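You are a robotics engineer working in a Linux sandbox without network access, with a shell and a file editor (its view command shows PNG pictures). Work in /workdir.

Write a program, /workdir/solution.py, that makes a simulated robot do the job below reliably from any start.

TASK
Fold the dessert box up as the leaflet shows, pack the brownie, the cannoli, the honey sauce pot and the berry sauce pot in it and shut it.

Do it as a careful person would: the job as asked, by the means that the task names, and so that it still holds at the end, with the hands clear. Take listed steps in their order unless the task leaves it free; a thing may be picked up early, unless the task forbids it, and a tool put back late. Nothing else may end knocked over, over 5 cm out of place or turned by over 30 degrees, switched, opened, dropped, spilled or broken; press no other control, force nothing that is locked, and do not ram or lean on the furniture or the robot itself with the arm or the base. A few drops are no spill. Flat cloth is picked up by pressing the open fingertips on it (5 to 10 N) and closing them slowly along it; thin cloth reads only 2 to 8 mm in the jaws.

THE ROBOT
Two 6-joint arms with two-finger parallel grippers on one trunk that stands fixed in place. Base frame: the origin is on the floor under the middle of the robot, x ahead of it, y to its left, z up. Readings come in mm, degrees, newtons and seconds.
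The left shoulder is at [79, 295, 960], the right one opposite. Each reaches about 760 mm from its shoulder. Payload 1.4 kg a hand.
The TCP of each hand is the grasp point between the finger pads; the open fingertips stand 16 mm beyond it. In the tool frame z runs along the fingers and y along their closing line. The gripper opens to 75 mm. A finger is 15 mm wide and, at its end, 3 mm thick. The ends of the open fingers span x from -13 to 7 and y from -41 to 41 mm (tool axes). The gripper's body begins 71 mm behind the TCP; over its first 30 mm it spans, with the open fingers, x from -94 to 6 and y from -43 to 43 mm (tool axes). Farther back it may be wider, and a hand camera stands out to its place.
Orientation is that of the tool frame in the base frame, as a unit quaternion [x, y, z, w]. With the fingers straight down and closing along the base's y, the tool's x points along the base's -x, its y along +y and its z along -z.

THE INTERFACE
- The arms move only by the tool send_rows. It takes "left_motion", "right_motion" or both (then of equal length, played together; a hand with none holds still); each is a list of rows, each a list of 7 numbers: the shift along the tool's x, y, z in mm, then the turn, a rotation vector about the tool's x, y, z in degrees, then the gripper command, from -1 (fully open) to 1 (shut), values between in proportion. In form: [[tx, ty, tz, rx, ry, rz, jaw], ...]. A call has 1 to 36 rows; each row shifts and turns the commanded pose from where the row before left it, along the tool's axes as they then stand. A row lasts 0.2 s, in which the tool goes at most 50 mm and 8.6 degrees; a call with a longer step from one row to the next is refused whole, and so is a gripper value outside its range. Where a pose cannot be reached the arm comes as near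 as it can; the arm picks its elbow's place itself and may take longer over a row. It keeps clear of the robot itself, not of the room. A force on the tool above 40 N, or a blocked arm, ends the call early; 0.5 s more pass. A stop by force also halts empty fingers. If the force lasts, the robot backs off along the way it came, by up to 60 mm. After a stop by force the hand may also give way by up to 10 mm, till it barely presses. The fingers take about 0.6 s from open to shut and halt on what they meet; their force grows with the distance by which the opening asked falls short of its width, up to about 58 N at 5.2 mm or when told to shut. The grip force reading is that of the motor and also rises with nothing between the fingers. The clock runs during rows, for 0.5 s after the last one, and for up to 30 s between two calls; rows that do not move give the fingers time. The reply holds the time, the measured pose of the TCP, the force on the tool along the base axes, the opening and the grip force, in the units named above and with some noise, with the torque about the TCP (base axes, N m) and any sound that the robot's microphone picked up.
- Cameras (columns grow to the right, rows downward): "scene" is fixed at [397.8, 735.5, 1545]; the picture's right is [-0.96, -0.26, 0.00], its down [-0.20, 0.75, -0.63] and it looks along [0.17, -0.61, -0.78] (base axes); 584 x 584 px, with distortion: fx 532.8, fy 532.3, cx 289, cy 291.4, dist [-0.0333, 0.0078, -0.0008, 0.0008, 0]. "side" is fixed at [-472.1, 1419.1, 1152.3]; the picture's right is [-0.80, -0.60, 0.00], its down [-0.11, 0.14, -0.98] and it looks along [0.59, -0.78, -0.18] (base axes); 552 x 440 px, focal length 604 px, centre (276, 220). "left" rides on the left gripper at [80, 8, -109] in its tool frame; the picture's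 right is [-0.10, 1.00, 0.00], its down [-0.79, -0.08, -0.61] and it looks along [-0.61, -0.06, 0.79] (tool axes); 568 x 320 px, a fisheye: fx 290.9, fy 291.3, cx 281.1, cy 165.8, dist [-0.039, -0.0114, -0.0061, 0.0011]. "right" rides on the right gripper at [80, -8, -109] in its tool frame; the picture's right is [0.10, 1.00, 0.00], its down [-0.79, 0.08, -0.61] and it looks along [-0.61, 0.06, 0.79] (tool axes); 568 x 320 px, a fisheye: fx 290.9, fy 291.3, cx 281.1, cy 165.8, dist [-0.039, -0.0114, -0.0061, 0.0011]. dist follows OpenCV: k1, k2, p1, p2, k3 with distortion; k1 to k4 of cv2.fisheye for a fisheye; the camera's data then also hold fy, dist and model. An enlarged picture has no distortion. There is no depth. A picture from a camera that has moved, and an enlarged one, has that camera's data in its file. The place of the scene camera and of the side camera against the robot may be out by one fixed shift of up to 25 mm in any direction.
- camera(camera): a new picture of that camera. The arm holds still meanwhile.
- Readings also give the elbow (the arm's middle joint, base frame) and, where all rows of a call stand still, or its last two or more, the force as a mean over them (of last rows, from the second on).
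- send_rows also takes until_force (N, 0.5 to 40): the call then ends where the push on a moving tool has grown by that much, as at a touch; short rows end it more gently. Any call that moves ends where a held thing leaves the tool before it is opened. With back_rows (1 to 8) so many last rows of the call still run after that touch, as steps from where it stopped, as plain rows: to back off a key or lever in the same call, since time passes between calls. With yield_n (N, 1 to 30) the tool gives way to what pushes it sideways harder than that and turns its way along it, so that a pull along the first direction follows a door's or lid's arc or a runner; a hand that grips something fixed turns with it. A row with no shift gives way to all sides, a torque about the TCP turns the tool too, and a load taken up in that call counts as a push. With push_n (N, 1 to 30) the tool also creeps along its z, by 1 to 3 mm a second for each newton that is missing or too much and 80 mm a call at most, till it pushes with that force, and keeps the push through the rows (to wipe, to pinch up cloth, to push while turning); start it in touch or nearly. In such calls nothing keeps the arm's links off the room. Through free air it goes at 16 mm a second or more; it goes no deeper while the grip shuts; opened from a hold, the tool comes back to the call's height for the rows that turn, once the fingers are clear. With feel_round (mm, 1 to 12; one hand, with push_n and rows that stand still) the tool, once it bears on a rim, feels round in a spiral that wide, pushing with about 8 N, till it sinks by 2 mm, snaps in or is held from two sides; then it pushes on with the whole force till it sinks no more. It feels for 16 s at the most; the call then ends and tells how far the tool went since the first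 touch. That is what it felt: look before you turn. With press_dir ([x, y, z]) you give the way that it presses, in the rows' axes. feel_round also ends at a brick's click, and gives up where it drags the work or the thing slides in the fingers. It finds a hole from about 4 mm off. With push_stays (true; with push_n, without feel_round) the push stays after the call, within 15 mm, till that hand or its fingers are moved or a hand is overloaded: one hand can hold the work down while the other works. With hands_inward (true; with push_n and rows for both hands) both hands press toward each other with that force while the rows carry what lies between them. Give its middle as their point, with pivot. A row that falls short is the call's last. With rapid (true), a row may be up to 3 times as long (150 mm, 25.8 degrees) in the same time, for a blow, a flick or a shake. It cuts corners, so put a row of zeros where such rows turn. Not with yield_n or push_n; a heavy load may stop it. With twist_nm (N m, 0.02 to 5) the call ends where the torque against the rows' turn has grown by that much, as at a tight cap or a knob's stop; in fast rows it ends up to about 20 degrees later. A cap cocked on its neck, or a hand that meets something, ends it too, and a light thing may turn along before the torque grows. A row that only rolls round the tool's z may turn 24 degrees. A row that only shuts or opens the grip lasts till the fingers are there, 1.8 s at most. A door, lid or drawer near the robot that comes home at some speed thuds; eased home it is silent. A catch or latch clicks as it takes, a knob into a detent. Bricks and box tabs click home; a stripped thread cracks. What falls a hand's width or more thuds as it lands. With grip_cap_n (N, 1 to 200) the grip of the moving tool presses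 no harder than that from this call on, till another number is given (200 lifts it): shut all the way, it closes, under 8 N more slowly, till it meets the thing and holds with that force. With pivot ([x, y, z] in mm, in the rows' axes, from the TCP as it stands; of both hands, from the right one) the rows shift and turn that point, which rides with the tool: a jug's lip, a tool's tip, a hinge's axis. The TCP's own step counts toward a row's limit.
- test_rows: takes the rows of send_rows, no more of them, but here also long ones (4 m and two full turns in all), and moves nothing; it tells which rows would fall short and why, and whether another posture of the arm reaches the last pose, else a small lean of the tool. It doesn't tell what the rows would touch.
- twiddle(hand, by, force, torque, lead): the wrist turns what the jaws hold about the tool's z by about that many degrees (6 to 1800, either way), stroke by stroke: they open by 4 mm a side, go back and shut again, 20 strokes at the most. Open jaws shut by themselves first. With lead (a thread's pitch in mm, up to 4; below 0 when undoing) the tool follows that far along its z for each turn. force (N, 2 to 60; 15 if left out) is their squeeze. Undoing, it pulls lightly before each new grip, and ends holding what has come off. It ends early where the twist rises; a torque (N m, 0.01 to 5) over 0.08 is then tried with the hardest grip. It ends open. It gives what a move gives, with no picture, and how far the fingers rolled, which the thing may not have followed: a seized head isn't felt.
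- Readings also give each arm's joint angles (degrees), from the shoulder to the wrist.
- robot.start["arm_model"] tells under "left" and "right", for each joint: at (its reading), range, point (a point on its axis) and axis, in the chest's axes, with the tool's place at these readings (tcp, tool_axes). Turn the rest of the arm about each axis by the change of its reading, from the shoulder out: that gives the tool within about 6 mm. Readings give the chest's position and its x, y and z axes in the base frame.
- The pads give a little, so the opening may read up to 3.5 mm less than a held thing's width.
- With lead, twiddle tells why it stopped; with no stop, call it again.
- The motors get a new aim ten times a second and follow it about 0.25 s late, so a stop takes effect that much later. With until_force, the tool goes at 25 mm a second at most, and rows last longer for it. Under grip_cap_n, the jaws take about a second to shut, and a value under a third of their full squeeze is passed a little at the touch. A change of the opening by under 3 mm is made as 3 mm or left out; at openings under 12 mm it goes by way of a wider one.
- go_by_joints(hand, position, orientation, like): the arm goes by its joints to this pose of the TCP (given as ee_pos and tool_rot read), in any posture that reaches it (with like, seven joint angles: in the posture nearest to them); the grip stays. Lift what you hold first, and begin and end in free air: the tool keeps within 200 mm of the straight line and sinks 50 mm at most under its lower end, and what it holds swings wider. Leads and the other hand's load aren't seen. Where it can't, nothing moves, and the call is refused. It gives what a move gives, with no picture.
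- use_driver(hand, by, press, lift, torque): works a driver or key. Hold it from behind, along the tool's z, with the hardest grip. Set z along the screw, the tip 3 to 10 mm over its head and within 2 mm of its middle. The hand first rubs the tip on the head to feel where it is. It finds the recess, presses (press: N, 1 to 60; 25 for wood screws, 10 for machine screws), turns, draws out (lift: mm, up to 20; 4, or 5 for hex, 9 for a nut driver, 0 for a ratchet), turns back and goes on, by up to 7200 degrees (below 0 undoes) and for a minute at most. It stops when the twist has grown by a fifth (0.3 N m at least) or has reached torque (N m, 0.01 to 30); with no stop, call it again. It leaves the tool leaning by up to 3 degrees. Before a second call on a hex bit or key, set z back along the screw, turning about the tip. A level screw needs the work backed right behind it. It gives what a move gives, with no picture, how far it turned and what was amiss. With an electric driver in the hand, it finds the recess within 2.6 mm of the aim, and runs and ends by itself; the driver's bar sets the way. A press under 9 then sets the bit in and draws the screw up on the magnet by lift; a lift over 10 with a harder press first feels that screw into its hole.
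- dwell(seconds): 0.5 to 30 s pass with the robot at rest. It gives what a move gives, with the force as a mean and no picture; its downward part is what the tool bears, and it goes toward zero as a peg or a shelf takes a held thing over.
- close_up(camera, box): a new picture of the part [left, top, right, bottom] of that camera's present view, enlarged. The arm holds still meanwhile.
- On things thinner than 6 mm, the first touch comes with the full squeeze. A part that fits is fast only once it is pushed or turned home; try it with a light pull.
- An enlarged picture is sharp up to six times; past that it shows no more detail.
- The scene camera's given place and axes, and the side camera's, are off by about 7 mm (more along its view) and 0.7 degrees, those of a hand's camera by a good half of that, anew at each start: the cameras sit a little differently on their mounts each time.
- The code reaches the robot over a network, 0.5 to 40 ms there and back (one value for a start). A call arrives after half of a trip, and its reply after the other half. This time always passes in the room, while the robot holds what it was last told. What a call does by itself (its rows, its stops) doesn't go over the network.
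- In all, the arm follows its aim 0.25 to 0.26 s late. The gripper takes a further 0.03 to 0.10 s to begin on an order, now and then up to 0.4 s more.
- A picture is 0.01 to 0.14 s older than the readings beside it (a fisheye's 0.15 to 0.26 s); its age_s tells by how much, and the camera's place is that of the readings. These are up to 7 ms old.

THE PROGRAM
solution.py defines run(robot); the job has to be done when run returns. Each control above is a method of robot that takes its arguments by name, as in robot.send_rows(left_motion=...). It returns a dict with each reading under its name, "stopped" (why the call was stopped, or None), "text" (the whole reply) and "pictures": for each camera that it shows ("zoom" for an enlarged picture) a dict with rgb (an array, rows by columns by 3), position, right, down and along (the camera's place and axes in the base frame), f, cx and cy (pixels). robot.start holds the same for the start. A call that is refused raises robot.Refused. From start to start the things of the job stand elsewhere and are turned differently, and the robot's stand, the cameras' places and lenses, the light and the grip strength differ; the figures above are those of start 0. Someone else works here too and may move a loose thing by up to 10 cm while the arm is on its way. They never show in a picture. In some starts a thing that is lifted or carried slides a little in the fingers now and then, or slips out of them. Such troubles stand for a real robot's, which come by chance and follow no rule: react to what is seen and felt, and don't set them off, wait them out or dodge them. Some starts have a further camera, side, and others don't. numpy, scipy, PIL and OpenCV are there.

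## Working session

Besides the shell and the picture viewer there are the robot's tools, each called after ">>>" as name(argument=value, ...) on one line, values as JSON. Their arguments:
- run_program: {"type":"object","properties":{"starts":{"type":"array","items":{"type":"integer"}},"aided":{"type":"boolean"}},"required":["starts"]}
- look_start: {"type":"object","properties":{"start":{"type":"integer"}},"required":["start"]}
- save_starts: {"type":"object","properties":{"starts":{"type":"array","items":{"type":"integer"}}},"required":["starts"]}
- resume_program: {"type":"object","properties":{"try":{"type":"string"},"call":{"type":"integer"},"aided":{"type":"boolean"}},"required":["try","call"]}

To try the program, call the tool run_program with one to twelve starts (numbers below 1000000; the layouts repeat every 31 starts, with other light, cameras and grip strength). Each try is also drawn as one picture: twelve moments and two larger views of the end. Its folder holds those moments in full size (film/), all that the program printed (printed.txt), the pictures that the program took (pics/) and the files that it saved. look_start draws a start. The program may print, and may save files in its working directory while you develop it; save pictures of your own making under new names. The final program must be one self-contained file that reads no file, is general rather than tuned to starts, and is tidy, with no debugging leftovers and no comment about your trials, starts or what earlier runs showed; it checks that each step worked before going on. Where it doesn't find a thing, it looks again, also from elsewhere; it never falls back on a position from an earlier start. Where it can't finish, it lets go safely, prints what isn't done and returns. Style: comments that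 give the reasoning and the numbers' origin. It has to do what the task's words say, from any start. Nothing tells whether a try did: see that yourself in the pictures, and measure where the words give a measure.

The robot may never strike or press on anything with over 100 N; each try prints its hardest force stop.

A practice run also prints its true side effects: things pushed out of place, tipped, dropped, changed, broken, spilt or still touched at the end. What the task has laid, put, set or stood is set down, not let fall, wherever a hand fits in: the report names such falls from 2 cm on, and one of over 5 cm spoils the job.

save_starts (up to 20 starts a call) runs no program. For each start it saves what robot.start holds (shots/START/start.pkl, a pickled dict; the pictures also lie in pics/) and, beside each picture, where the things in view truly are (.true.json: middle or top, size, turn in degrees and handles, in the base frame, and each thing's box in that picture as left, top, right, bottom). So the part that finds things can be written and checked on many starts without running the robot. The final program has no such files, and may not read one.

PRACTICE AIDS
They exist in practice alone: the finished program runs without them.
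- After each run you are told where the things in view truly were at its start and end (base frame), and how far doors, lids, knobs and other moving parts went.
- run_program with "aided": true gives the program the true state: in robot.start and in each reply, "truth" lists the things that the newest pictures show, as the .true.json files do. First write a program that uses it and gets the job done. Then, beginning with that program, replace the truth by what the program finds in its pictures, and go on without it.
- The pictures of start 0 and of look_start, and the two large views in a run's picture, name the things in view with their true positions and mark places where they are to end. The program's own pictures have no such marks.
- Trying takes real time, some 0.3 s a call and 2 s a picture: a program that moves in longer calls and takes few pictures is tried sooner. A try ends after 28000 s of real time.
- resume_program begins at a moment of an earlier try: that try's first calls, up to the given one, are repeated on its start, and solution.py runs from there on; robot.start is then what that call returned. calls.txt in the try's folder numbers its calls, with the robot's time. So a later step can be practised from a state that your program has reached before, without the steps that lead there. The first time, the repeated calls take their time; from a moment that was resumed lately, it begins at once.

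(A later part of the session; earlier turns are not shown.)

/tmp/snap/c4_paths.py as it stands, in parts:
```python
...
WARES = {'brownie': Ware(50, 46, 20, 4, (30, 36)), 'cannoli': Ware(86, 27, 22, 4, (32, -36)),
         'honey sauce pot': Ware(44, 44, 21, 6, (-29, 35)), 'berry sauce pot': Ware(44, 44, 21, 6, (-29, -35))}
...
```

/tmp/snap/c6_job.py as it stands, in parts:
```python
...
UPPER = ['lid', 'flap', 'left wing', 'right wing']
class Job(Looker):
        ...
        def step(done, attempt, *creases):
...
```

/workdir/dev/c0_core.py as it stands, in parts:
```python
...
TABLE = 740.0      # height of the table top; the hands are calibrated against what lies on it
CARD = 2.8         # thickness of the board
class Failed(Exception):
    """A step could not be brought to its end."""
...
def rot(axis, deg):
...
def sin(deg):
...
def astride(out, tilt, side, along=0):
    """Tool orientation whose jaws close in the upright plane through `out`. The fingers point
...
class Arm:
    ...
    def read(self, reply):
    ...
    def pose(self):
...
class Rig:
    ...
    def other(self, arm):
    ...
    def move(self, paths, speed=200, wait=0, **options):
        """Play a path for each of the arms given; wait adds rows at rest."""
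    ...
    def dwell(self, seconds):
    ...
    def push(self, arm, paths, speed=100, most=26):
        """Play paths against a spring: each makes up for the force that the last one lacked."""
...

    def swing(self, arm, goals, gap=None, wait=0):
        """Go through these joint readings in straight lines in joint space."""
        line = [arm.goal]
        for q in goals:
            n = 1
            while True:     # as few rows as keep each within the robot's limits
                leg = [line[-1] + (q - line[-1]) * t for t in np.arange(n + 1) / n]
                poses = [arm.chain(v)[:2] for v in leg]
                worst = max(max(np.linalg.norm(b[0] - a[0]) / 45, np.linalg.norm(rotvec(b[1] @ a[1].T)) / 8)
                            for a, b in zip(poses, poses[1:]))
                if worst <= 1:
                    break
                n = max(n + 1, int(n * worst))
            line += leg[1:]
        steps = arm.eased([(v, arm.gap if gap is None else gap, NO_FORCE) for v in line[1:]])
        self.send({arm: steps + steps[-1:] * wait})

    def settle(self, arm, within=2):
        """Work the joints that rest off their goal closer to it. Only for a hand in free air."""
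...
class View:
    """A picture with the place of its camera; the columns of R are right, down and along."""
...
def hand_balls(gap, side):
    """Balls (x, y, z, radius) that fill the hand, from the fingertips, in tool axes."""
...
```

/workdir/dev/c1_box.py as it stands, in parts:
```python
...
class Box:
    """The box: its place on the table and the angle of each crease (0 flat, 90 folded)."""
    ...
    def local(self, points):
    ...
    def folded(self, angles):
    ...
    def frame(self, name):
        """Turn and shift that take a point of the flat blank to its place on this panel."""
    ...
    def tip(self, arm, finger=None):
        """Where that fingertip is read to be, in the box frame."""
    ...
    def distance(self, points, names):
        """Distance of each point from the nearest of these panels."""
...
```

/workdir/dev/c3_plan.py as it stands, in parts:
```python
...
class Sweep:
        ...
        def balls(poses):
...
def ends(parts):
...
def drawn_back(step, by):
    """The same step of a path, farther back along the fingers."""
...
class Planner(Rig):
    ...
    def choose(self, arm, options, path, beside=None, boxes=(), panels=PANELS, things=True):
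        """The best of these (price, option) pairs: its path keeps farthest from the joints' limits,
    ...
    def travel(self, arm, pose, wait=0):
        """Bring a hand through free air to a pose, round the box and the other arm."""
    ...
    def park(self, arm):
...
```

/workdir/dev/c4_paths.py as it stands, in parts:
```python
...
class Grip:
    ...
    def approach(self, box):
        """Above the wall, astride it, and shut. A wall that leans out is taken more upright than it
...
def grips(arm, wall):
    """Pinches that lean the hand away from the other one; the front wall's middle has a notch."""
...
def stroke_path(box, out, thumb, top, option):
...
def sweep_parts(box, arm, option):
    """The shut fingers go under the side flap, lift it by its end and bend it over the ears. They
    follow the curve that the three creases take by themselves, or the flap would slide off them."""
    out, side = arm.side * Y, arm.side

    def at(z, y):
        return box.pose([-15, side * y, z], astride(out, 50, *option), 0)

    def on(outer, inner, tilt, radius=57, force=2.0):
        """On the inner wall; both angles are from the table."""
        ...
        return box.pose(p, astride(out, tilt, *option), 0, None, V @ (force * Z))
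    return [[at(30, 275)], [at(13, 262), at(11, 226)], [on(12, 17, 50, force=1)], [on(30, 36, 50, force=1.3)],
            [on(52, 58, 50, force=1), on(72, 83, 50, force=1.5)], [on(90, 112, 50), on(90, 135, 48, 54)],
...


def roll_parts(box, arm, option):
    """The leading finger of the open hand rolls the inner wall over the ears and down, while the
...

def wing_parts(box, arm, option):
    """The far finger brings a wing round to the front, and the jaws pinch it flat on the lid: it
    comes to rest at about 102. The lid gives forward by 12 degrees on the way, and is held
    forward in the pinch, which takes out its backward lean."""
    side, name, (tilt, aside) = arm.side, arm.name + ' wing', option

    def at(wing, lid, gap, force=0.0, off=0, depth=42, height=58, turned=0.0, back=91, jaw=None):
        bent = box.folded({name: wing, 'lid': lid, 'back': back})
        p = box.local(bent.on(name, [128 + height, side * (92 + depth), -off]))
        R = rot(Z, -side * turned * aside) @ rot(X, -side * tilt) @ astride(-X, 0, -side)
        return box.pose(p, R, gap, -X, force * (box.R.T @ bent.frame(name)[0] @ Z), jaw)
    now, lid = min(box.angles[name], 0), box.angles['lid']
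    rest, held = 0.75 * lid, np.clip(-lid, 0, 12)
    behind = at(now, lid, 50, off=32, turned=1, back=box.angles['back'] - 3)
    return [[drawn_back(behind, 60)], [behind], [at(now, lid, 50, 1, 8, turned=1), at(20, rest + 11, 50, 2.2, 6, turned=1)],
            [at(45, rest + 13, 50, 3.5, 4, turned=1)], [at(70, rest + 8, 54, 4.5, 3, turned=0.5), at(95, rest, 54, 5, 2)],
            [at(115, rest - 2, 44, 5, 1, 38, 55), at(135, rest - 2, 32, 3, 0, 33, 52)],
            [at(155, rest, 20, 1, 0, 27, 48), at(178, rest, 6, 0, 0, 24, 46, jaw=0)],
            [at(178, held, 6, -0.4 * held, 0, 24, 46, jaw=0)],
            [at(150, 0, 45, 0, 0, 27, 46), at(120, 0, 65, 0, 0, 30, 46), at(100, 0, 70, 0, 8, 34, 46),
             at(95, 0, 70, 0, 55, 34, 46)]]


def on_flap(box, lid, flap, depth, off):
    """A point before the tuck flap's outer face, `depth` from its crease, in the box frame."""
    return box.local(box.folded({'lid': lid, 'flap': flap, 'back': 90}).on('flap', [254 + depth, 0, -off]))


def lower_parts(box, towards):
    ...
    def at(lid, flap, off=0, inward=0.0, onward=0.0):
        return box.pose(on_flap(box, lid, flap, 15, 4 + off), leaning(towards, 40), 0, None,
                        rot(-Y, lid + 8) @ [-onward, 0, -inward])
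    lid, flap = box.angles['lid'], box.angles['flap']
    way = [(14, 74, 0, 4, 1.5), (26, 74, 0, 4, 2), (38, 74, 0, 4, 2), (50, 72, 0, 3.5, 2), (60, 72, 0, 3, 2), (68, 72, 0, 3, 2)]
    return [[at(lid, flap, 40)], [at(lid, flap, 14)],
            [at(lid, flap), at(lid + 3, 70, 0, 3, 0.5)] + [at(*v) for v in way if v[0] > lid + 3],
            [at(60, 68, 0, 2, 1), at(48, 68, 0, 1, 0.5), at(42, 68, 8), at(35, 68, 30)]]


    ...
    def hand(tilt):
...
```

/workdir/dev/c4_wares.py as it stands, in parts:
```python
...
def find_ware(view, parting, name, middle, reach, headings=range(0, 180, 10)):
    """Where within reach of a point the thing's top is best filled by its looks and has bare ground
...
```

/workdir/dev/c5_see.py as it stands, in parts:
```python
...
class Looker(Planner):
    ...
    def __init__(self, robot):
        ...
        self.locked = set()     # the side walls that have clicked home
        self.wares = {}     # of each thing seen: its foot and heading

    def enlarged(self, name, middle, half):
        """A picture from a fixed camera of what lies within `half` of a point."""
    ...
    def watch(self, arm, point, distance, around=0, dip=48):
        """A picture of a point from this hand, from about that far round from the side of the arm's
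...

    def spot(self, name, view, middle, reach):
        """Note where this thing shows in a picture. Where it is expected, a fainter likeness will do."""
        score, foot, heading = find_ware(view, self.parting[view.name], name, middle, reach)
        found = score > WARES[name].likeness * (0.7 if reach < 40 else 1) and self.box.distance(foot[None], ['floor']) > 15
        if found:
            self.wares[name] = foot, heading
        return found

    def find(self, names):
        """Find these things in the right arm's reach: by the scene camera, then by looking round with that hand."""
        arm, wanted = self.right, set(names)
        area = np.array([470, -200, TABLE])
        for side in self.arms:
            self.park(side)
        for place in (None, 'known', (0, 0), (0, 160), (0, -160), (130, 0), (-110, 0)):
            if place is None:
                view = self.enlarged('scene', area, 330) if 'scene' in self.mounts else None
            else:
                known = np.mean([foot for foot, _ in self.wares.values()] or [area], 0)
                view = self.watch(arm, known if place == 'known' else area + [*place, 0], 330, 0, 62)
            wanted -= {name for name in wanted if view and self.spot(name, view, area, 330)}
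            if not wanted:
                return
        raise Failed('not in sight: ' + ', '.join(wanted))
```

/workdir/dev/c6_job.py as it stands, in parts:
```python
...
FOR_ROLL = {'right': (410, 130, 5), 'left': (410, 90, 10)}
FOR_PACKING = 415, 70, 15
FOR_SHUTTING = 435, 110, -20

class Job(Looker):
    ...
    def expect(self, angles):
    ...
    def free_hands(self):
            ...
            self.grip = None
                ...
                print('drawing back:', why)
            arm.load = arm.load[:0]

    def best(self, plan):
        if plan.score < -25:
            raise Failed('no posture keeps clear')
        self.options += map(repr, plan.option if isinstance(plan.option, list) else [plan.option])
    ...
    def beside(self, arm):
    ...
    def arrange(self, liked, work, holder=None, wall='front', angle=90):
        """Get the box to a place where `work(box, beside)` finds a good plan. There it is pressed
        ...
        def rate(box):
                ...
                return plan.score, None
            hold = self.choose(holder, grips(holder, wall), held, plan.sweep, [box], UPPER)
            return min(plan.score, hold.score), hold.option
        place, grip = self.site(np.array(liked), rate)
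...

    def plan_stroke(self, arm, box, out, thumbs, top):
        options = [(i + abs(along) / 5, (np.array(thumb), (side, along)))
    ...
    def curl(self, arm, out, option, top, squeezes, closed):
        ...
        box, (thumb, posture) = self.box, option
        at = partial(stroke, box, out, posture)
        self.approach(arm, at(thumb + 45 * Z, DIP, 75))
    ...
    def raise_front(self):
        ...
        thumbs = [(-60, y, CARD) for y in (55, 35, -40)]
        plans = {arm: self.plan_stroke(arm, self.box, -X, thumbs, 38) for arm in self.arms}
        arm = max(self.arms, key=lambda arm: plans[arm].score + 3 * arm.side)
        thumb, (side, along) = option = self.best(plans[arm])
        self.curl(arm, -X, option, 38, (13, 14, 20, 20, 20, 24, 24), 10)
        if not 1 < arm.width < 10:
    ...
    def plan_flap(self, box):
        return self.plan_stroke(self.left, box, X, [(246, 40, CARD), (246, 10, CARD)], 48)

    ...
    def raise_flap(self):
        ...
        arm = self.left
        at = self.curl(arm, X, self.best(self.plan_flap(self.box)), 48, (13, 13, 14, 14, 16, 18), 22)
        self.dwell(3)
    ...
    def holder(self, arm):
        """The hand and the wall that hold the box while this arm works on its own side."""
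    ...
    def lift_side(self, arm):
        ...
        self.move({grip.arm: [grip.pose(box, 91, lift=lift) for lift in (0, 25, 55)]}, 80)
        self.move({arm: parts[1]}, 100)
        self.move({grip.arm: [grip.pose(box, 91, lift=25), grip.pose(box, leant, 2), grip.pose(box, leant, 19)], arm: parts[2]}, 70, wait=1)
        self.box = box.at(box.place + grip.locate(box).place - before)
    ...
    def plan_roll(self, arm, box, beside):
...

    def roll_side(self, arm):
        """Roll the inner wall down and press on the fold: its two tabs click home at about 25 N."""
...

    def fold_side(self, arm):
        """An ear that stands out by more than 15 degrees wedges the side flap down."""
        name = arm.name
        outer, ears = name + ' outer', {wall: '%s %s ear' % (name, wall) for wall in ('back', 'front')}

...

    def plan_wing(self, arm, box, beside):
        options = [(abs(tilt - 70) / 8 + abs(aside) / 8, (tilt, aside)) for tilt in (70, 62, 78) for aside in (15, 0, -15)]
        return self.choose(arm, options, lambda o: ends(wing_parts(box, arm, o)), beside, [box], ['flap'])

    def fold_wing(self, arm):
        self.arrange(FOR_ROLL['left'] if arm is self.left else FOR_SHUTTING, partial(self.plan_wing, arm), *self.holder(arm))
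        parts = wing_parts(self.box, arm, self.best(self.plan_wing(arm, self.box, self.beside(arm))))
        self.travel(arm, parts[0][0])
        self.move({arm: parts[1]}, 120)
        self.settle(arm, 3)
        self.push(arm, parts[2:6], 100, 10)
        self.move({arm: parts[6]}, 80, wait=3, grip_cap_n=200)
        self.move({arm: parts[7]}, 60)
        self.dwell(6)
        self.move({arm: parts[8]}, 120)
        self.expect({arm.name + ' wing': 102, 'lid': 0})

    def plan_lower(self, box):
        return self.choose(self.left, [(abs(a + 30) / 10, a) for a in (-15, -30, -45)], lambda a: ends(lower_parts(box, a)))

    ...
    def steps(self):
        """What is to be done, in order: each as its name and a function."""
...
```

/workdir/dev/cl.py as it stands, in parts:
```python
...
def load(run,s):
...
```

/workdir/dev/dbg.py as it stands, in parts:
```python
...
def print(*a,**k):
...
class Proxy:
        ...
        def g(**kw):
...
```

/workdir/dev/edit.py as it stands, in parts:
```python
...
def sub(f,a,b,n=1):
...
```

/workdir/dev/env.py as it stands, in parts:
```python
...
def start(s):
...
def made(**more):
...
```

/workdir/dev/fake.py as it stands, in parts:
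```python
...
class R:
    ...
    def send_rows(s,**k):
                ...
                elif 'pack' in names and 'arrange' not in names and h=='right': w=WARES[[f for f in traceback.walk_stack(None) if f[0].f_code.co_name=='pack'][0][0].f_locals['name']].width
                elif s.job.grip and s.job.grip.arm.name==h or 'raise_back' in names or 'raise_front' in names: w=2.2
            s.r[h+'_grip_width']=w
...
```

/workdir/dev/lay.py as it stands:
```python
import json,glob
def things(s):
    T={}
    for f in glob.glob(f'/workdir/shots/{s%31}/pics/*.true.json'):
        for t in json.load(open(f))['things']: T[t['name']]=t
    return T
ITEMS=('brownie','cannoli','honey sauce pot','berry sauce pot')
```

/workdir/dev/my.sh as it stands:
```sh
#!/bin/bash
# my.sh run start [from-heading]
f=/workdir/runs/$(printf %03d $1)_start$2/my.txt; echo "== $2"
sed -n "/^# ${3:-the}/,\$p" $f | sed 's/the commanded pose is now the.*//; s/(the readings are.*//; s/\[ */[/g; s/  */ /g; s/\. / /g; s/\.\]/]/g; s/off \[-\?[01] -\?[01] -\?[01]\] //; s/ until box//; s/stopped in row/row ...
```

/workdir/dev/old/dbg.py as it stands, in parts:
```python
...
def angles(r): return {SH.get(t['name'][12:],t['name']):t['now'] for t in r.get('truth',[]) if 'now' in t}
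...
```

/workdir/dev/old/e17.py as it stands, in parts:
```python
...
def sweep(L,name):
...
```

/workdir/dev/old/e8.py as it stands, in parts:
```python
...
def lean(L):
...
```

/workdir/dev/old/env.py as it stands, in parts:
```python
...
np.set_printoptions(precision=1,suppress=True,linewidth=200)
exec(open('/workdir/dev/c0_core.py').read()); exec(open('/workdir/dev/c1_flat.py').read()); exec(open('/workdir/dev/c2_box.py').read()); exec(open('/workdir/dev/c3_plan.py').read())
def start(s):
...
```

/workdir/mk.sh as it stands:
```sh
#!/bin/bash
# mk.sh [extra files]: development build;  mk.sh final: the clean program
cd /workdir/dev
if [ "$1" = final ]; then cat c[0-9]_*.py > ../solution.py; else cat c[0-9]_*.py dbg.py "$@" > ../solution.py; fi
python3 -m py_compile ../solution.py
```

```bash
cd /workdir; sed -n 281,300p dev/c6_job.py; for s in 65 74 76 81 88; do W=140 dev/my.sh 73 $s "lowering"; done; cat dev/edit.py
```

```text
            self.dwell(3)
            self.move({left: down}, 170)
            self.let_go(left, 60, 75)
            self.expect({'back': 44, 'flap': 62})
            self.sense(['back', 'flap'])
        parts = over_parts(self.box, over)
        self.travel(left, parts[0][0])
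        self.move({left: parts[1] + parts[2]}, 150)
        self.push(left, parts[3:9], 120, 19)
        self.dwell(6)       # sets it at about 88; beyond 90, its ears and the lid's wings get in the way
        self.move({left: parts[9]}, 150)
        self.let_go(right, 0, 60)
        self.expect({'back': 97, 'left back ear': -42, 'right back ear': -42})

    # ------------------------------------------------------------ the side walls

    def holder(self, arm):
        """The hand and the wall that hold the box while this arm works on its own side."""
        return self.other(arm), 'front' if arm is self.right else 'right'

== 65
# lowering the lid
 97 release (434,101,-22) off(1,0,0) 
 99 attempt (434,101,-22) off(0,0,0) lid=16 call 741 t1206
 101 attempt (434,101,-22) off(0,0,0) lid=16 call 751 t1222
 site (435,130,-14) 12/134 n1
 103 release (448,130,-15) off(14,0,-1) 
 105 attempt (450,129,-15) off(1,0,0) lid=36 call 775 t1262
# shutting the lid
 107 attempt (442,133,-20) off(-8,4,-5) lid=59 tuck=61 lw=103 call 799 t1300
 109 attempt (430,141,-23) off(-12,8,-2) lid=92 tuck=85 lw=87[102] rw=92[102] h1 lead3 call 828 t1342
DONE
== 74
# lowering the lid
 site (435,110,-20) 12/91 n2
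 59 release (435,108,-18) off(1,-2,1) 
 61 attempt (436,108,-18) off(0,0,0) lid=14 call 573 t1019
 63 attempt (436,108,-18) off(1,0,0) lid=16 call 584 t1037
 site (405,110,-20) 12/61 n1
 65 release (423,106,-18) off(18,-3,2) 
 67 attempt (427,105,-17) off(5,-1,1) lid=35 call 608 t1076
# shutting the lid
 69 attempt (414,114,-21) off(-14,8,-4) lid=91 tuck=105[88] lw=74[102?] rw=102 h2 lead3 call 644 t1130
DONE
== 76
# lowering the lid
 site (435,110,-20) 12/47 n2
 61 release (431,109,-20) off(-4,-1,-1) 
 63 attempt (423,112,-19) off(-8,3,1) lid=47 call 574 t977
# shutting the lid
 65 attempt (413,117,-23) off(-10,5,-4) lid=92 tuck=85 lw=75[102] rw=92[102] call 598 t1016
DONE
== 81
# lowering the lid
 site (435,110,-20) 12/143 n2
 57 release (432,114,-19) off(-3,4,0) 
 59 attempt (423,118,-18) off(-8,4,1) lid=47 call 532 t895
# shutting the lid
 61 attempt (412,123,-19) off(-11,5,-1) lid=91 tuck=95[88?] rw=76[102] h2 call 564 t944
DONE
== 88
# lowering the lid
 site (435,190,-20) 12/75 n44
 58 release (439,173,-24) off(5,-17,-4) 
 60 attempt (441,174,-23) off(2,1,0) lid=34 call 529 t943
# shutting the lid
 62 attempt (426,181,-31) off(-15,7,-8) lid=91 tuck=86 lw=109[102] call 552 t980
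DONE
import re
def sub(f,a,b,n=1):
    s=open('/workdir/dev/'+f).read(); assert s.count(a)>=1,(f,a); assert n!=1 or s.count(a)==1,(f,a,s.count(a)); open('/workdir/dev/'+f,'w').write(s.replace(a,b))
```

```bash
cd /workdir; python3 dev/lg.py 73 65 733 740 l | cut -c1-150; python3 dev/lg.py 73 65 767 774 l| cut -c1-150; echo;  python3 dev/lg.py 73 74 565 572 l| cut -c1-150; echo; python3 dev/lg.py 73 76 566 573 l| cut -c1-150; echo; python3 dev/lg.py 73 88 521 528 l| cut -c1-150
```

```text
735 1192 lower_lid:2264 L(58,2,213) e(0,1,-2)/0 f(0,0,0) F(8,0,1) w0 
736 1197 lower_lid:2266 L(-64,4,101) e(3,3,-4)/1 f(2,0,-3) F(0,1,3) w0  lid=14 tk=68
737 1201 lower_lid:2267 L(-64,3,99) e(2,2,-5)/0 f(2,0,-3) F(0,1,3) w0 
738 1204 lower_lid:2268 L(-32,3,198) e(-1,2,-2)/1 f(0,0,0) F(0,1,-4) w0 
769 1249 lower_lid:2264 L(19,1,206) e(-1,0,-2)/0 f(0,0,0) F(8,1,1) w0 
770 1253 lower_lid:2266 L(-63,3,104) e(4,2,-1)/0 f(2,0,-3) F(-2,2,4) w0 box(449,129,-16) lid=59 tk=86
771 1257 lower_lid:2267 L(-63,3,103) e(4,2,-2)/1 f(2,0,-3) F(0,1,4) w0 
772 1260 lower_lid:2268 L(-33,2,199) e(-1,1,-1)/0 f(0,0,0) F(0,1,-3) w0  lid=34 tk=68

567 1006 lower_lid:2264 L(51,2,213) e(-1,1,-2)/0 f(0,0,0) F(8,0,2) w0 
568 1010 lower_lid:2266 L(-65,6,101) e(3,3,-4)/1 f(2,0,-3) F(1,1,4) w0  lid=12
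569 1015 lower_lid:2267 L(-65,5,100) e(3,3,-5)/1 f(2,0,-3) F(1,1,3) w0 
570 1017 lower_lid:2268 L(-32,5,198) e(0,3,-2)/1 f(0,0,0) F(1,0,-4) w0 

567 963 lower_lid:2264 L(62,0,211) e(-3,0,-5)/1 f(0,0,0) F(7,1,2) w0 box(431,109,-20)
568 964 lower_lid:2265 L(65,0,214) e(0,1,-1)/0 f(0,0,0) F(4,0,-1) w0 
569 968 lower_lid:2266 L(-56,2,102) e(2,2,-2)/0 f(2,0,-3) F(-1,-1,5) w0 box(423,112,-20) lid=75 tk=63
570 973 lower_lid:2267 L(-56,2,102) e(2,2,-3)/0 f(2,0,-3) F(-1,1,5) w0 
571 976 lower_lid:2268 L(-24,2,197) e(-2,2,-3)/0 f(0,0,0) F(1,1,-4) w0  B=91 lid=45

523 930 lower_lid:2264 L(58,3,215) e(1,3,0)/0 f(0,0,0) F(6,1,1) w0 
524 934 lower_lid:2266 L(-66,2,103) e(2,0,-1)/0 f(2,0,-3) F(-1,-2,5) w0  lid=58 tk=88
525 939 lower_lid:2267 L(-65,1,103) e(2,-1,-1)/0 f(2,0,-3) F(-1,-2,5) w0 
526 942 lower_lid:2268 L(-34,2,202) e(-1,3,2)/0 f(0,0,0) F(-1,2,-3) w0 box(441,173,-24) lid=32 tk=70
```

```bash
cd /workdir; python3 dev/lg.py 73 62 30 50 l -x | cut -c1-150; python3 - <<'E'
exec(open('/workdir/dev/env.py').read())
for s in range(31):
    t=things(s)['dessert box']; print((s,round(t['centre'][0]),round(t['centre'][1]),round(t['yaw']+90)),end=' ')
E
```

```text
31 57 survey:1554 L(-194,248,202) e(-2,3,1)/1 f(0,0,0) F(5,0,1) w75 
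33 63 survey:1559 L(-194,248,202) e(-2,3,1)/1 f(0,0,0) F(4,1,1) w75 
36 65 mark:2389 L(-194,245,201) e(-3,3,1)/1 f(0,0,0) F(4,0,1) w75 
37 69 travel:1134 L(-138,-37,39) e(-4,2,-4)/1 f(0,0,0) F(0,2,3) w75 
40 71 curl:1872 L(-139,-37,9) e(-4,2,-3)/1 f(0,0,0) F(1,1,2) w75 
41 72 curl:1872 L(-139,-37,5) e(-8,4,3)/2 f(0,0,0) F(-7,6,11) w75 
42 74 curl:1874 L(-140,-38,5) e(-10,3,6)/3 f(4,0,-21) F(-10,7,34) w75 box(486,252,9)
43 76 curl:1878 L(-131,-38,8) e(-4,1,9)/2 f(4,0,-21) F(-1,1,25) w60 box(483,252,9)
44 79 curl:1880 L(-119,-37,47) e(24,-4,10)/5 f(4,0,-21) F(-8,1,28) w59 box(517,247,7) F=34
45 82 curl:1886 L(-145,-34,7) e(21,4,11)/4 f(3,0,-15) F(4,1,16) w75 box(516,248,7) F=10
46 84 curl:1878 L(-130,-33,8) e(12,2,10)/3 f(4,0,-21) F(-4,-1,22) w49 box(506,245,7) t1 F=5
47 87 curl:1880 L(-83,-27,14) e(21,2,-4)/4 f(4,0,-21) F(-6,1,23) w0 box(507,245,8) t4
48 89 let_go:375 L(-92,-25,20) e(6,2,-1)/1 f(0,0,0) F(-3,0,1) w0 box(503,244,8) F=10
(0, 483, 254, 9) (1, 357, 297, 13) (2, 376, 270, 36) (3, 330, 202, 30) (4, 353, 314, 8) (5, 407, 167, 1) (6, 380, 289, -20) (7, 420, 234, -11) (8, 343, 141, 29) (9, 338, 219, 26) (10, 329, 201, 28) (11, 443, 226, 8) (12, 453, 117, 33) (13, 395, 214, -2) (14, 472, 198, 3) (15, 374, 199, 1) (16, 450, 202, -12) (17, 479, 187, 11) (18, 426, 179, 37) (19, 414, 41, -7) (20, 439, 201, -10) (21, 386, 152, 3) (22, 456, 334, 6) (23, 383, 190, -14) (24, 316, 212, -22) (25, 365, 120, -7) (26, 432, 316, -28) (27, 420, 181, 22) (28, 427, 243, -27) (29, 421, 152, -19) (30, 384, 224, -8) 
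```

```bash
cd /workdir; cat > /tmp/t.py <<'E'
exec(open('/workdir/dev/env.py').read())
class P(Job):
    def __init__(s,st):
        class R: start=st
        Job.__init__(s,R)
j=P(start(0))
for place in [(483,254,9),(503,243,7),(463,254,9),(443,254,9),(472,198,3),(479,187,11),(456,334,6),(453,117,33)]:
    out=[]
    for top in (38,32,26):
      for arm in j.arms:
        p=j.plan_stroke(arm,Box(place),-X,[(-60, y, CARD) for y in (55, 35, -40)],top)
        if p.option: out.append('%d%s:%.0f y%d %s q%s'%(top,arm.name[0],p.score,p.option[0][1],p.option[1],np.round(p.sweep.steps[-1][0][2:5]).astype(int)))
    print(place,*out,sep=' | ')
print(j.left.limits)
E
OMP_NUM_THREADS=1 python3 /tmp/t.py
```

```text
(483, 254, 9) | 38l:-2 y-40 (1, 20) q[73 80 66] | 32l:10 y55 (1, 20) q[80 75 74] | 26l:20 y55 (1, 0) q[86 69 89]
(503, 243, 7) | 38l:-14 y-40 (1, 20) q[62 86 66] | 32l:7 y-40 (1, 20) q[73 75 67] | 26l:18 y55 (1, 10) q[79 71 81]
(463, 254, 9) | 38l:5 y-40 (1, 20) q[81 76 66] | 32l:17 y55 (1, 10) q[86 72 82] | 26l:20 y55 (1, 0) q[93 65 89]
(443, 254, 9) | 38l:7 y55 (1, 20) q[87 76 75] | 32l:20 y55 (1, 0) q[92 71 90] | 26l:20 y55 (1, 0) q[100  62  90]
(472, 198, 3) | 38l:1 y-40 (1, 20) q[74 79 65] | 32l:12 y55 (1, 10) q[81 75 80] | 26l:20 y55 (1, 0) q[88 68 88]
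(479, 187, 11) | 38l:7 y55 (1, 20) q[82 76 67] | 32l:16 y55 (-1, 20) q[80 71 62] | 26l:20 y55 (-1, 0) q[80 70 79]
(456, 334, 6) | 38l:-3 y55 (-1, -20) q[ 76  82 105] | 32l:14 y55 (-1, -10) q[83 74 98] | 26l:20 y55 (1, 0) q[87 68 96]
(453, 117, 33) | 38l:19 y55 (-1, 0) q[72 73 60] | 32l:20 y55 (-1, 0) q[79 65 64] | 26l:20 y55 (-1, 0) q[85 59 68]
[[-148.  173.]
 [ -88.  118.]
 [   2.  175.]
 [ -88.   88.]
 [   2.  178.]
 [-118.  118.]]
```

```bash
cd /workdir; cp -r dev /tmp/dev_073; python3 - <<'E'
exec(open('/workdir/dev/edit.py').read())
import re
def between(f,a,b,new):
    s=open('/workdir/dev/'+f).read(); i=s.index(a); j=s.index(b,i); open('/workdir/dev/'+f,'w').write(s[:i]+new+s[j:])
open('/workdir/dev/edit.py','a').write('''def between(f,a,b,new):
    s=open('/workdir/dev/'+f).read(); i=s.index(a); j=s.index(b,i); open('/workdir/dev/'+f,'w').write(s[:i]+new+s[j:])
''')
# wings
between('c4_paths.py','def wing_parts','def on_flap','''def wing_parts(box, arm, option):
    """The near finger brings a wing round to the front, and the jaws pinch it flat on the lid: it
    comes to rest at about 102. At first the hand turns with the wing and pushes its edge with the
    finger's back; on a shorter lever the lid would fold instead. The lid is held forward in the
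    pinch, which takes out its backward lean."""
    side, name, (tilt, most) = arm.side, arm.name + ' wing', option

    def at(wing, lid, turned, force=0.0, depth=26, height=54, gap=66, off=4, back=91, jaw=None):
        bent, turned = box.folded({name: wing, 'lid': lid, 'back': back}), min(turned, most)
        off += (54 - depth) * max(sin(turned + 13 - wing), 0)       # the finger's back tapers by 13 degrees
        p = box.local(bent.on(name, [128 + height, side * (92 + depth), -off]))
        R = rot(Z, side * turned) @ rot(X, -side * tilt) @ astride(-X, 0, -side)
        return box.pose(p, R, gap, -X, force * (box.R.T @ bent.frame(name)[0] @ Z), jaw)
    now, lid = min(box.angles[name], 0), box.angles['lid']
    rest, held = 0.75 * lid, np.clip(-lid, 0, 12)
    behind = at(now, lid, 15, off=28, back=box.angles['back'] - 3)
    return [[drawn_back(behind, 62)], [behind], [at(now, lid, 15, 1), at(22, rest + 3, 20, 2.8)], [at(45, rest + 4, 40, 3.3)],
            [at(68, rest + 4, 45, 4, 31, 58)], [at(88, rest + 2, 38, 5.5, 35, 62)], [at(105, rest, 10, 5.5, 36, 60, 60, 3)],
            [at(118, rest - 2, 0, 5, 36, 55, 44, 1), at(135, rest - 2, 0, 3, 33, 52, 32, 0)],
            [at(155, rest, 0, 1, 27, 48, 20, 0), at(178, rest, 0, 0, 24, 46, 6, 0, jaw=0)],
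            [at(178, held, 0, -0.4 * held, 24, 46, 6, 0, jaw=0)],
            [at(150, 0, 0, 0, 27, 46, 45, 0), at(120, 0, 0, 0, 30, 46, 65, 0), at(100, 0, 0, 0, 34, 46, 70, 8),
             at(95, 0, 0, 0, 34, 46, 70, 55)]]


''')
between('c6_job.py','    def plan_wing','    def plan_lower','''    def plan_wing(self, arm, box, beside):
        options = [(abs(tilt - 70) / 8 + (45 - most) / 2, (tilt, most)) for tilt in (70, 62, 78) for most in (45, 37, 29)]
        return self.choose(arm, options, lambda o: ends(wing_parts(box, arm, o)), beside, [box], ['flap'])

    def fold_wing(self, arm):
        self.arrange(FOR_WING[arm.name], partial(self.plan_wing, arm), *self.holder(arm))
        option = self.best(self.plan_wing(arm, self.box, self.beside(arm)))
        aside, behind, *push, pinch, hold, away = wing_parts(self.box, arm, option)
        self.travel(arm, aside[0])
        self.move({arm: behind}, 120)
        self.settle(arm, 3)
        self.push(arm, push, 100, 9)
        self.move({arm: pinch}, 80, wait=3, grip_cap_n=200)
        self.move({arm: hold}, 60)
        self.dwell(6)
        self.move({arm: away}, 120)
        self.expect({arm.name + ' wing': 102, 'lid': 0})

''')
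sub('c6_job.py',"FOR_SHUTTING = 435","FOR_WING = {'right': (435, 110, -20), 'left': (410, 90, 10)}\nFOR_SHUTTING = 435")
sub('c6_job.py',"""            hold = self.choose(holder, grips(holder, wall), held, plan.sweep, [box], UPPER)
""","""            boxes = [box, box.folded({'lid': 8})] if self.packed else [box]     # its wings take the lid forward
            hold = self.choose(holder, grips(holder, wall), held, plan.sweep, boxes, UPPER)
""")
# lowering
sub('c4_paths.py',"on_flap(box, lid, flap, 15, 4 + off)","on_flap(box, lid, flap, 12, 4 + off)")
sub('c4_paths.py',"way = [(14, 74, 0, 4, 1.5), (26, 74, 0, 4, 2), (38, 74, 0, 4, 2), (50, 72, 0, 3.5, 2), (60, 72, 0, 3, 2), (68, 72, 0, 3, 2)]",
 "way = [(14, 74, 0, 7, 1.5), (26, 74, 0, 7, 2), (38, 74, 0, 6, 2), (50, 72, 0, 5, 2), (60, 72, 0, 4, 2), (68, 72, 0, 3.5, 2)]")
sub('c4_paths.py',"at(lid + 3, 70, 0, 3, 0.5)]","at(lid + 3, 70, 0, 6, 0.5)]")
# under the flap
sub('c4_paths.py',"[at(13, 262), at(11, 226)]","[at(18, 262), at(14, 226)]")
sub('c6_job.py',"""        self.move({arm: parts[1]}, 100)
        self.move({grip.arm""","""        self.move({arm: parts[1]}, 70, persist=True)
        self.move({grip.arm""")
sub('c6_job.py',"""            arm.load = arm.load[:0]

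    def best""","""            arm.load = arm.load[:0]
        if self.grip and self.box.tip(self.grip.arm)[2] > self.grip.height + 25:      # it has the box tipped
            self.move({self.grip.arm: [self.grip.pose(self.box, 90, 3)]}, 60, persist=True)

    def best""")
# the roll
sub('c0_core.py','''    def swing(self, arm, goals''','''    def bear(self, arm, step, wait, **options):
        """Change the force on the spot. The aim leads the joints the way of that force, or their
        friction would take 10 N of it."""
        lead = arm.lead(arm.goal, step[3])
        arm.way = np.where(np.abs(lead) > 1, np.sign(lead), arm.way)
        self.move({arm: [step]}, 45, wait=wait, **options)

    def swing(self, arm, goals''')
between('c6_job.py','    def roll_side','    def fold_side','''    def press_side(self, arm, squeeze, force, cap):
        """Shut the jaws on the double wall and press on its fold till both tabs have clicked home."""
        for _ in range(4):      # the tabs scrape over the floor; lifting a little between squeezes frees them
            self.move({arm: squeeze}, 60, wait=3, persist=True, grip_cap_n=200)
            if arm.width < 11.5:
                break
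        if not 6 < arm.width < 11.5:
            raise Failed('the jaws are %.0f mm wide on the double wall' % arm.width)
        p, R = arm.pose()
        on = partial(palm, self.box, arm, arm.side * self.box.local(p + R @ [6, 0, -45])[1])
        self.move({arm: [on(4, -4, 0)]}, 45, grip_cap_n=cap)
        # The tabs are over their slots only while the jaws are shut, but then the pads' friction
        # takes up much of the push. So the jaws also open a little and shut again under the load.
        for more, gap, wait in ((0, 0, 3), (4, 0, 3), (4, 13, 2), (4, 0, 6)):
            if self.clicks < 2:
                self.bear(arm, on(force + more, -4, gap), wait)
        if self.clicks >= 2:        # the inner wall goes down its last millimetre only when it is let go
            self.bear(arm, on(force - 2, -4, 15), 3)
        return on

    def roll_side(self, arm):
        """Roll the inner wall down and lock it; that takes about 25 N."""
        self.arrange(FOR_ROLL[arm.name], partial(self.plan_roll, arm), *self.holder(arm), 90 if self.locked else 94)
        parts = roll_parts(self.box, arm, self.best(self.plan_roll(arm, self.box, self.beside(arm))))
        self.travel(arm, parts[0][0])
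        self.move({arm: parts[1]}, 120, grip_cap_n=200)
        self.push(arm, parts[2:4], 120, 12)
        self.move({arm: parts[4]}, 50, persist=True)
        try:
            for force, cap in ((23, 8), (25, 12), (27, 8)):
                on = self.press_side(arm, parts[5], force, cap)
                if self.clicks >= 2:
                    break
            p, R = on(0, 0, 34)[:2]
            self.move({arm: [on(0, 0, 34, 5), (p - 85 * R[:, 2] + 15 * Z, R, 34)]}, 150)
        finally:
            if self.clicks >= 2:
                self.locked.add(arm.name)
                self.expect({arm.name + ' ' + part: 90 for part in ('outer', 'top', 'inner', 'front ear', 'back ear')})
                self.expect({'front': 90, 'back': 89})

''')
sub('c6_job.py',"""        name = arm.name
        outer, ears""","""        name, self.clicks = arm.name, 0
        outer, ears""")
# front stroke
between('c6_job.py','    def plan_stroke','        at = partial(stroke, box','''    def plan_stroke(self, arm, box, out, thumbs, tops):
        """Far from its base, the wrist rolls the hand less far."""
        options = [(i + abs(along) / 5 + 1.5 * (tops[0] - top), (np.array(thumb), top, (side, along)))
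                   for i, thumb in enumerate(thumbs) for top in tops for side in (1, -1) for along in (0, -10, 10, -20, 20)]
        return self.choose(arm, options, lambda o: stroke_path(box, out, *o))

    def curl(self, arm, out, option, squeezes, closed):
        """Raise a panel that lies flat, stroke by stroke: squeeze its edge, roll the hand, open and
        roll back. The squeeze begins light, so that the card does not buckle or slide."""
        box, (thumb, top, posture) = self.box, option
''')
sub('c6_job.py',"-X, thumbs, 38)","-X, thumbs, (38, 34, 31))")
sub('c6_job.py',"thumb, (side, along) = option","thumb, _, (side, along) = option")
sub('c6_job.py',"option, 38, (13, 14, 20, 20, 20, 24, 24), 10)","option, (13, 14, 20, 20, 20, 24, 24), 10)")
sub('c6_job.py',"(246, 10, CARD)], 48)","(246, 10, CARD)], [48])")
sub('c6_job.py',"self.plan_flap(self.box)), 48, (13","self.plan_flap(self.box)), (13")
# finding
between('c5_see.py','    def spot','\n\n' if False else "        raise Failed('not in sight",'''    def spot(self, name, view, middle, reach):
        """Note where this thing shows in a picture. Where it is expected, a fainter likeness will do."""
        score, foot, heading = find_ware(view, self.parting[view.name], name, middle, reach)
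        score = score and score / WARES[name].likeness * (self.box.distance(foot[None], ['floor'])[0] > 15)
        if score > (0.7 if reach < 40 else 1):
            self.wares[name] = foot, heading
            return True
        self.hints += [foot] if score > 0.65 else []

    def find(self, names):
        """Find these things in the right arm's reach: by the scene camera, then by looking round with
        that hand. It looks first at faint likenesses, as part of a thing may have been hidden."""
        arm, area = self.right, np.array([470, -200, TABLE])
        for side in self.arms:
            self.park(side)
        view = self.enlarged('scene', area, 330) if 'scene' in self.mounts else None
        found, tried, self.hints = set(), [], []

        def apart(places, others):
            return [p for p in places if all(np.linalg.norm(p - other) > 35 for other in others)]
        for _ in range(12):
            found |= {name for name in names - found if view and self.spot(name, view, area, 330)}
            if found == names:
                return
            places = [np.mean([foot for foot, _ in self.wares.values()] or [area], 0)]
            places += apart(self.hints, [self.wares[name][0] for name in found])
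            places += [area + (*v, 0) for v in ((0, 0), (150, 0), (0, 160), (0, -160), (-110, 0), (150, -130))]
            places = apart(places, tried)
            if places:
                tried.append(places[0])
            view = places and self.watch(arm, places[0], 330, (0, 30, -30)[len(self.places) % 3], 62)
''')
sub('c5_see.py',"', '.join(wanted))","', '.join(names - found))")
sub('c5_see.py',"its foot and heading\n","its foot and heading\n        self.hints = []     # places where something looked like one of them\n")
E
sed -i 's/if .roll_side. in names and k.get(.grip_cap_n.)==8/if "roll_side" in names and k.get("grip_cap_n")==8/; s/elif s.job.grip and s.job.grip.arm.name==h or/elif "roll_side" in names and "arrange" not in names and not (s.job.grip and s.job.grip.arm.name==h): w=9\n                elif s.job.grip and s.job.grip.arm.name==h or/' dev/fake.py; tail -5 dev/fake.py; export OMP_NUM_THREADS=1 OPENBLAS_NUM_THREADS=1; (python3 dev/fake.py 0 1 2 > /tmp/f1.txt 2>&1 &  python3 dev/fake.py 3 12 17 > /tmp/f2.txt 2>&1; wait); cat /tmp/f1.txt /tmp/f2.txt | cut -c1-420
```

```text
        except Failed as e: j.log.append('FAILED %s: %s'%(name,e)); break
    j.finish(); import resource; print(no,'%ds %dcpu %dMB'%(r.r['time_s'],time.time()-t,resource.getrusage(0).ru_maxrss/1024),*j.log,flush=True)
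if __name__=='__main__':
    for a in sys.argv[1:]:
        if a!='v': go(int(a))
0 659s 58cpu 136MB tf(430,166,50):-3/5 n24 L bw(430,166,50):-3/5 n8 [raise_back -3] rw(405,255,-4):17/29 n4 L L rw(410,150,5):11/32 n4 R pb(445,130,39):11/25 n7 L R rw(435,110,-14):17/23 n3 L L ll(435,170,-20):12/35 n23
1 649s 26cpu 148MB tf(385,186,50):15/30 n5 rw(435,295,-16):10/90 n12 L L rw(410,130,5):11/36 n2 R pb(445,110,33):19/28 n2 L R rw(435,110,-20):17/31 n2 L L
2 640s 24cpu 148MB tf(385,186,50):15/27 n5 rw(420,255,-10):12/69 n12 L L rw(410,130,5):11/51 n2 R pb(430,90,33):19/28 n5 L R rw(435,110,-20):17/43 n2 L L
3 636s 28cpu 136MB tf(385,146,50):12/53 n2 rw(450,235,-4):17/100 n29 L L rw(410,130,5):11/79 n2 R pb(415,30,15):19/25 n2 L R rw(435,110,-20):17/116 n2 L L
12 611s 20cpu 148MB tf(400,146,44):15/25 n5 {route -10} rw(420,215,-4):17/92 n2 R L lw(410,90,4):19/82 n5 R R L ll(435,110,-20):12/83 n2
17 624s 45cpu 158MB tf(430,146,50):4/5 n18 L bw(430,146,50):4/5 n10 rw(420,215,-4):13/44 n2 L L lw(410,90,4):19/34 n4 R R L ll(435,110,-20):12/35 n2
```

```bash
cd /workdir; cat > /tmp/t.py <<'E'
exec(open('/workdir/dev/env.py').read())
class P(Job):
    def __init__(s,st):
        class R: start=st
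        Job.__init__(s,R)
j=P(start(5)); I=lambda v:'('+','.join('%d'%round(x) for x in v)+')'
for arm,places,lid in ((j.left,[(410,90,10),(445,110,33),(415,70,15),(415,30,15)],-13),(j.right,[(435,110,-20),(410,90,10),(415,70,15),(445,110,33)],-2)):
    for pl in places:
        box=made(lid=lid).at(pl); p=j.plan_wing(arm,box,None)
        h=j.choose(j.other(arm),grips(j.other(arm),j.holder(arm)[1]),lambda g:[g.pose(box,90,20),g.approach(box)[1],g.pose(box,lift=55)],p.sweep,[box,box.folded({'lid':8})],UPPER)
        print(arm.name,pl,'%.0f'%p.score,p.option,'hold %.0f'%h.score,h.option)
box=made(lid=-13).at((410,90,10)); arm=j.left
for part,w in zip(wing_parts(box,arm,(70,45)),(0,0,22,45,68,88,105,135,178,178,95)):
    p,R,gap,f=part[-1]; b=box.folded({'left wing':w,'lid':-13 if w==0 else -7}); balls=hand_balls(gap,1); c=balls[:,:3]@R.T+p
    d=b.distance(c,['left wing'])-balls[:,3]; e=b.distance(c,['lid'])-balls[:,3]; g=b.distance(c,['flap'])-balls[:,3]; o=b.distance(c,['left outer','back','front'])-balls[:,3]
    print(w,I(box.local(p)),'wing %.0f'%d.min(),I(balls[d.argmin()]),'lid %.0f'%e.min(),'flap %.0f'%g.min(),'walls %.0f'%o.min(),'low %.0f'%(c[:,2]-balls[:,3]-TABLE).min())
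E
OMP_NUM_THREADS=1 python3 /tmp/t.py
```

```text
left (410, 90, 10) 14 (70, 45) hold 19 ('right', 'right', -1, 35, -35)
left (445, 110, 33) 10 (70, 29) hold 19 ('right', 'right', -1, 35, -35)
left (415, 70, 15) 18 (70, 45) hold 19 ('right', 'right', -1, 35, -35)
left (415, 30, 15) 18 (70, 45) hold 19 ('right', 'right', -1, 35, -35)
right (435, 110, -20) 20 (70, 45) hold 20 ('left', 'front', 1, -25, 35)
right (410, 90, 10) 20 (70, 45) hold 5 ('left', 'front', 1, -35, 65)
right (415, 70, 15) 10 (62, 45) hold -6 ('left', 'front', -1, -15, 35)
right (445, 110, 33) -inf None hold 5 ('left', 'front', -1, 15, 35)
0 (140,183,127) wing 33 (-3,-35,-2,2) lid 82 flap 98 walls 97 low 68
0 (155,127,105) wing 7 (-31,-47,-67,12) lid 45 flap 56 walls 64 low 47
22 (100,131,119) wing -7 (-27,-38,-30,6) lid 24 flap 55 walls 49 low 61
45 (81,138,120) wing -7 (-27,-38,-30,6) lid 26 flap 48 walls 49 low 62
68 (64,132,125) wing -2 (-27,-38,-30,6) lid 32 flap 45 walls 52 low 67
88 (62,119,131) wing 1 (-3,-35,-2,2) lid 35 flap 43 walls 58 low 73
105 (66,92,130) wing 1 (-3,-32,-2,2) lid 21 flap 35 walls 58 low 72
135 (65,70,121) wing -2 (-3,-18,-2,2) lid 3 flap 12 walls 51 low 63
178 (71,68,111) wing -6 (-27,5,-30,6) lid -6 flap 12 walls 39 low 53
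178 (53,68,110) wing 6 (1,5,-30,6) lid 5 flap 11 walls 38 low 51
95 (58,145,111) wing 54 (-3,-37,-2,2) lid 55 flap 83 walls 57 low 52
```

```bash
cd /workdir; python3 - <<'E'
exec(open('/workdir/dev/edit.py').read())
sub('c6_job.py',"(45 - most) / 2,","45 - most,")
sub('c6_job.py',"(4, 13, 2), (4, 0, 6)","(3, 13, 2), (4, 0, 6)")
E
export OMP_NUM_THREADS=1 OPENBLAS_NUM_THREADS=1; (python3 dev/fake.py 22 24 25 27 > /tmp/f1.txt 2>&1 &  python3 dev/fake.py 28 29 30 7 > /tmp/f2.txt 2>&1; wait); cat /tmp/f1.txt /tmp/f2.txt | cut -c1-330
cat > /tmp/t.py <<'E'
exec(open('/workdir/dev/env.py').read())
d=pickle.load(open('/workdir/runs/073_start79/see043.pkl','rb'))
def unpack(v):
    w=View.__new__(View); w.__dict__.update({k:x for k,x in v.items() if k!='png'}); w.rgb=cv2.imdecode(v['png'],1); w.smooth=cv2.GaussianBlur(w.rgb.astype(np.float32),(0,0),0.7); return w
class R: start=start(17)
j=Job(R); j.parting=d['state']['parting']; j.box=Box(*d['state']['box']); j.mounts={'scene':0}
V=[unpack(pickle.load(open('/workdir/runs/073_start79/see%03d.pkl'%k,'rb'))['views'][0]) for k in (38,39,43,47)]
j.park=lambda a:0; j.enlarged=lambda *a:V.pop(0)
def watch(arm,p,*a): print('watch',p.round(),a); return V.pop(0) if V else None
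j.watch=watch
try: j.find(set(WARES))
except Failed as e: print(e)
E
python3 /tmp/t.py; ./mk.sh
```

```text
  FAKE travel right ['travel', 'pick'] [ -3.  50. 408.]
trying again: the right arm does not reach [368. 160. 775.]
22 641s 42cpu 135MB tf(430,226,56):-4/4 n11 bw(430,226,56):-4/4 n6 [raise_back -4] rw(390,275,-4):3/14 n13 L L rw(410,170,5):11/22 n4 R pb(400,130,9):-10/11 n25 L [pick -3] lw(400,130,9):2/11 n2 R rw(435,170,-20):17/27 n2 L
24 660s 24cpu 147MB tf(385,146,50):12/42 n2 R rw(435,235,-10):11/86 n20 R L rw(410,130,5):11/87 n2 R pb(415,50,27):18/28 n3 L R rw(435,110,-20):17/87 n2 L L
25 627s 18cpu 156MB tf(385,146,50):12/60 n2 L rw(420,215,-4):17/144 n2 R L lw(410,90,4):19/134 n5 R R L ll(435,110,-20):12/135 n2
27 606s 15cpu 156MB tf(370,126,50):14/45 n3 rw(420,215,-4):13/115 n2 R L lw(410,90,4):19/118 n5 R R L ll(435,110,-20):12/135 n2
28 668s 57cpu 135MB tf(400,186,56):-3/18 n22 L bw(400,186,56):-3/18 n10 [raise_back -3] rw(450,295,-16):12/73 n13 L L rw(425,130,11):8/19 n35 R pb(415,130,45):19/33 n4 L lw(410,110,16):18/21 n6 R rw(435,130,-20):17/31 n2 L L
29 645s 21cpu 147MB tf(400,166,50):13/23 n5 rw(420,215,-10):12/68 n5 R L rw(410,130,5):11/80 n2 R pb(415,50,27):19/31 n3 L R rw(435,110,-20):17/83 n2 L L
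30 649s 24cpu 147MB tf(385,186,50):15/26 n4 rw(435,295,-16):10/90 n12 L L rw(410,130,5):11/36 n2 R pb(445,110,33):19/28 n2 L R rw(435,110,-20):17/31 n2 L L
7 614s 20cpu 147MB tf(400,166,50):13/23 n5 rw(420,215,-4):17/54 n2 R L lw(410,90,4):19/69 n5 R R L ll(435,110,-20):12/71 n2
watch [ 480. -185.  752.] (330, 0, 62)
watch [ 517. -182.  752.] (330, 0, 62)
watch [ 777. -359.  740.] (330, 0, 62)
watch [ 657. -145.  752.] (330, 0, 62)
watch [ 620. -200.  740.] (330, 0, 62)
watch [470. -40. 740.] (330, 0, 62)
watch [ 470. -360.  740.] (330, 0, 62)
watch [ 360. -200.  740.] (330, 0, 62)
watch [ 620. -330.  740.] (330, 0, 62)
not in sight: cannoli
```

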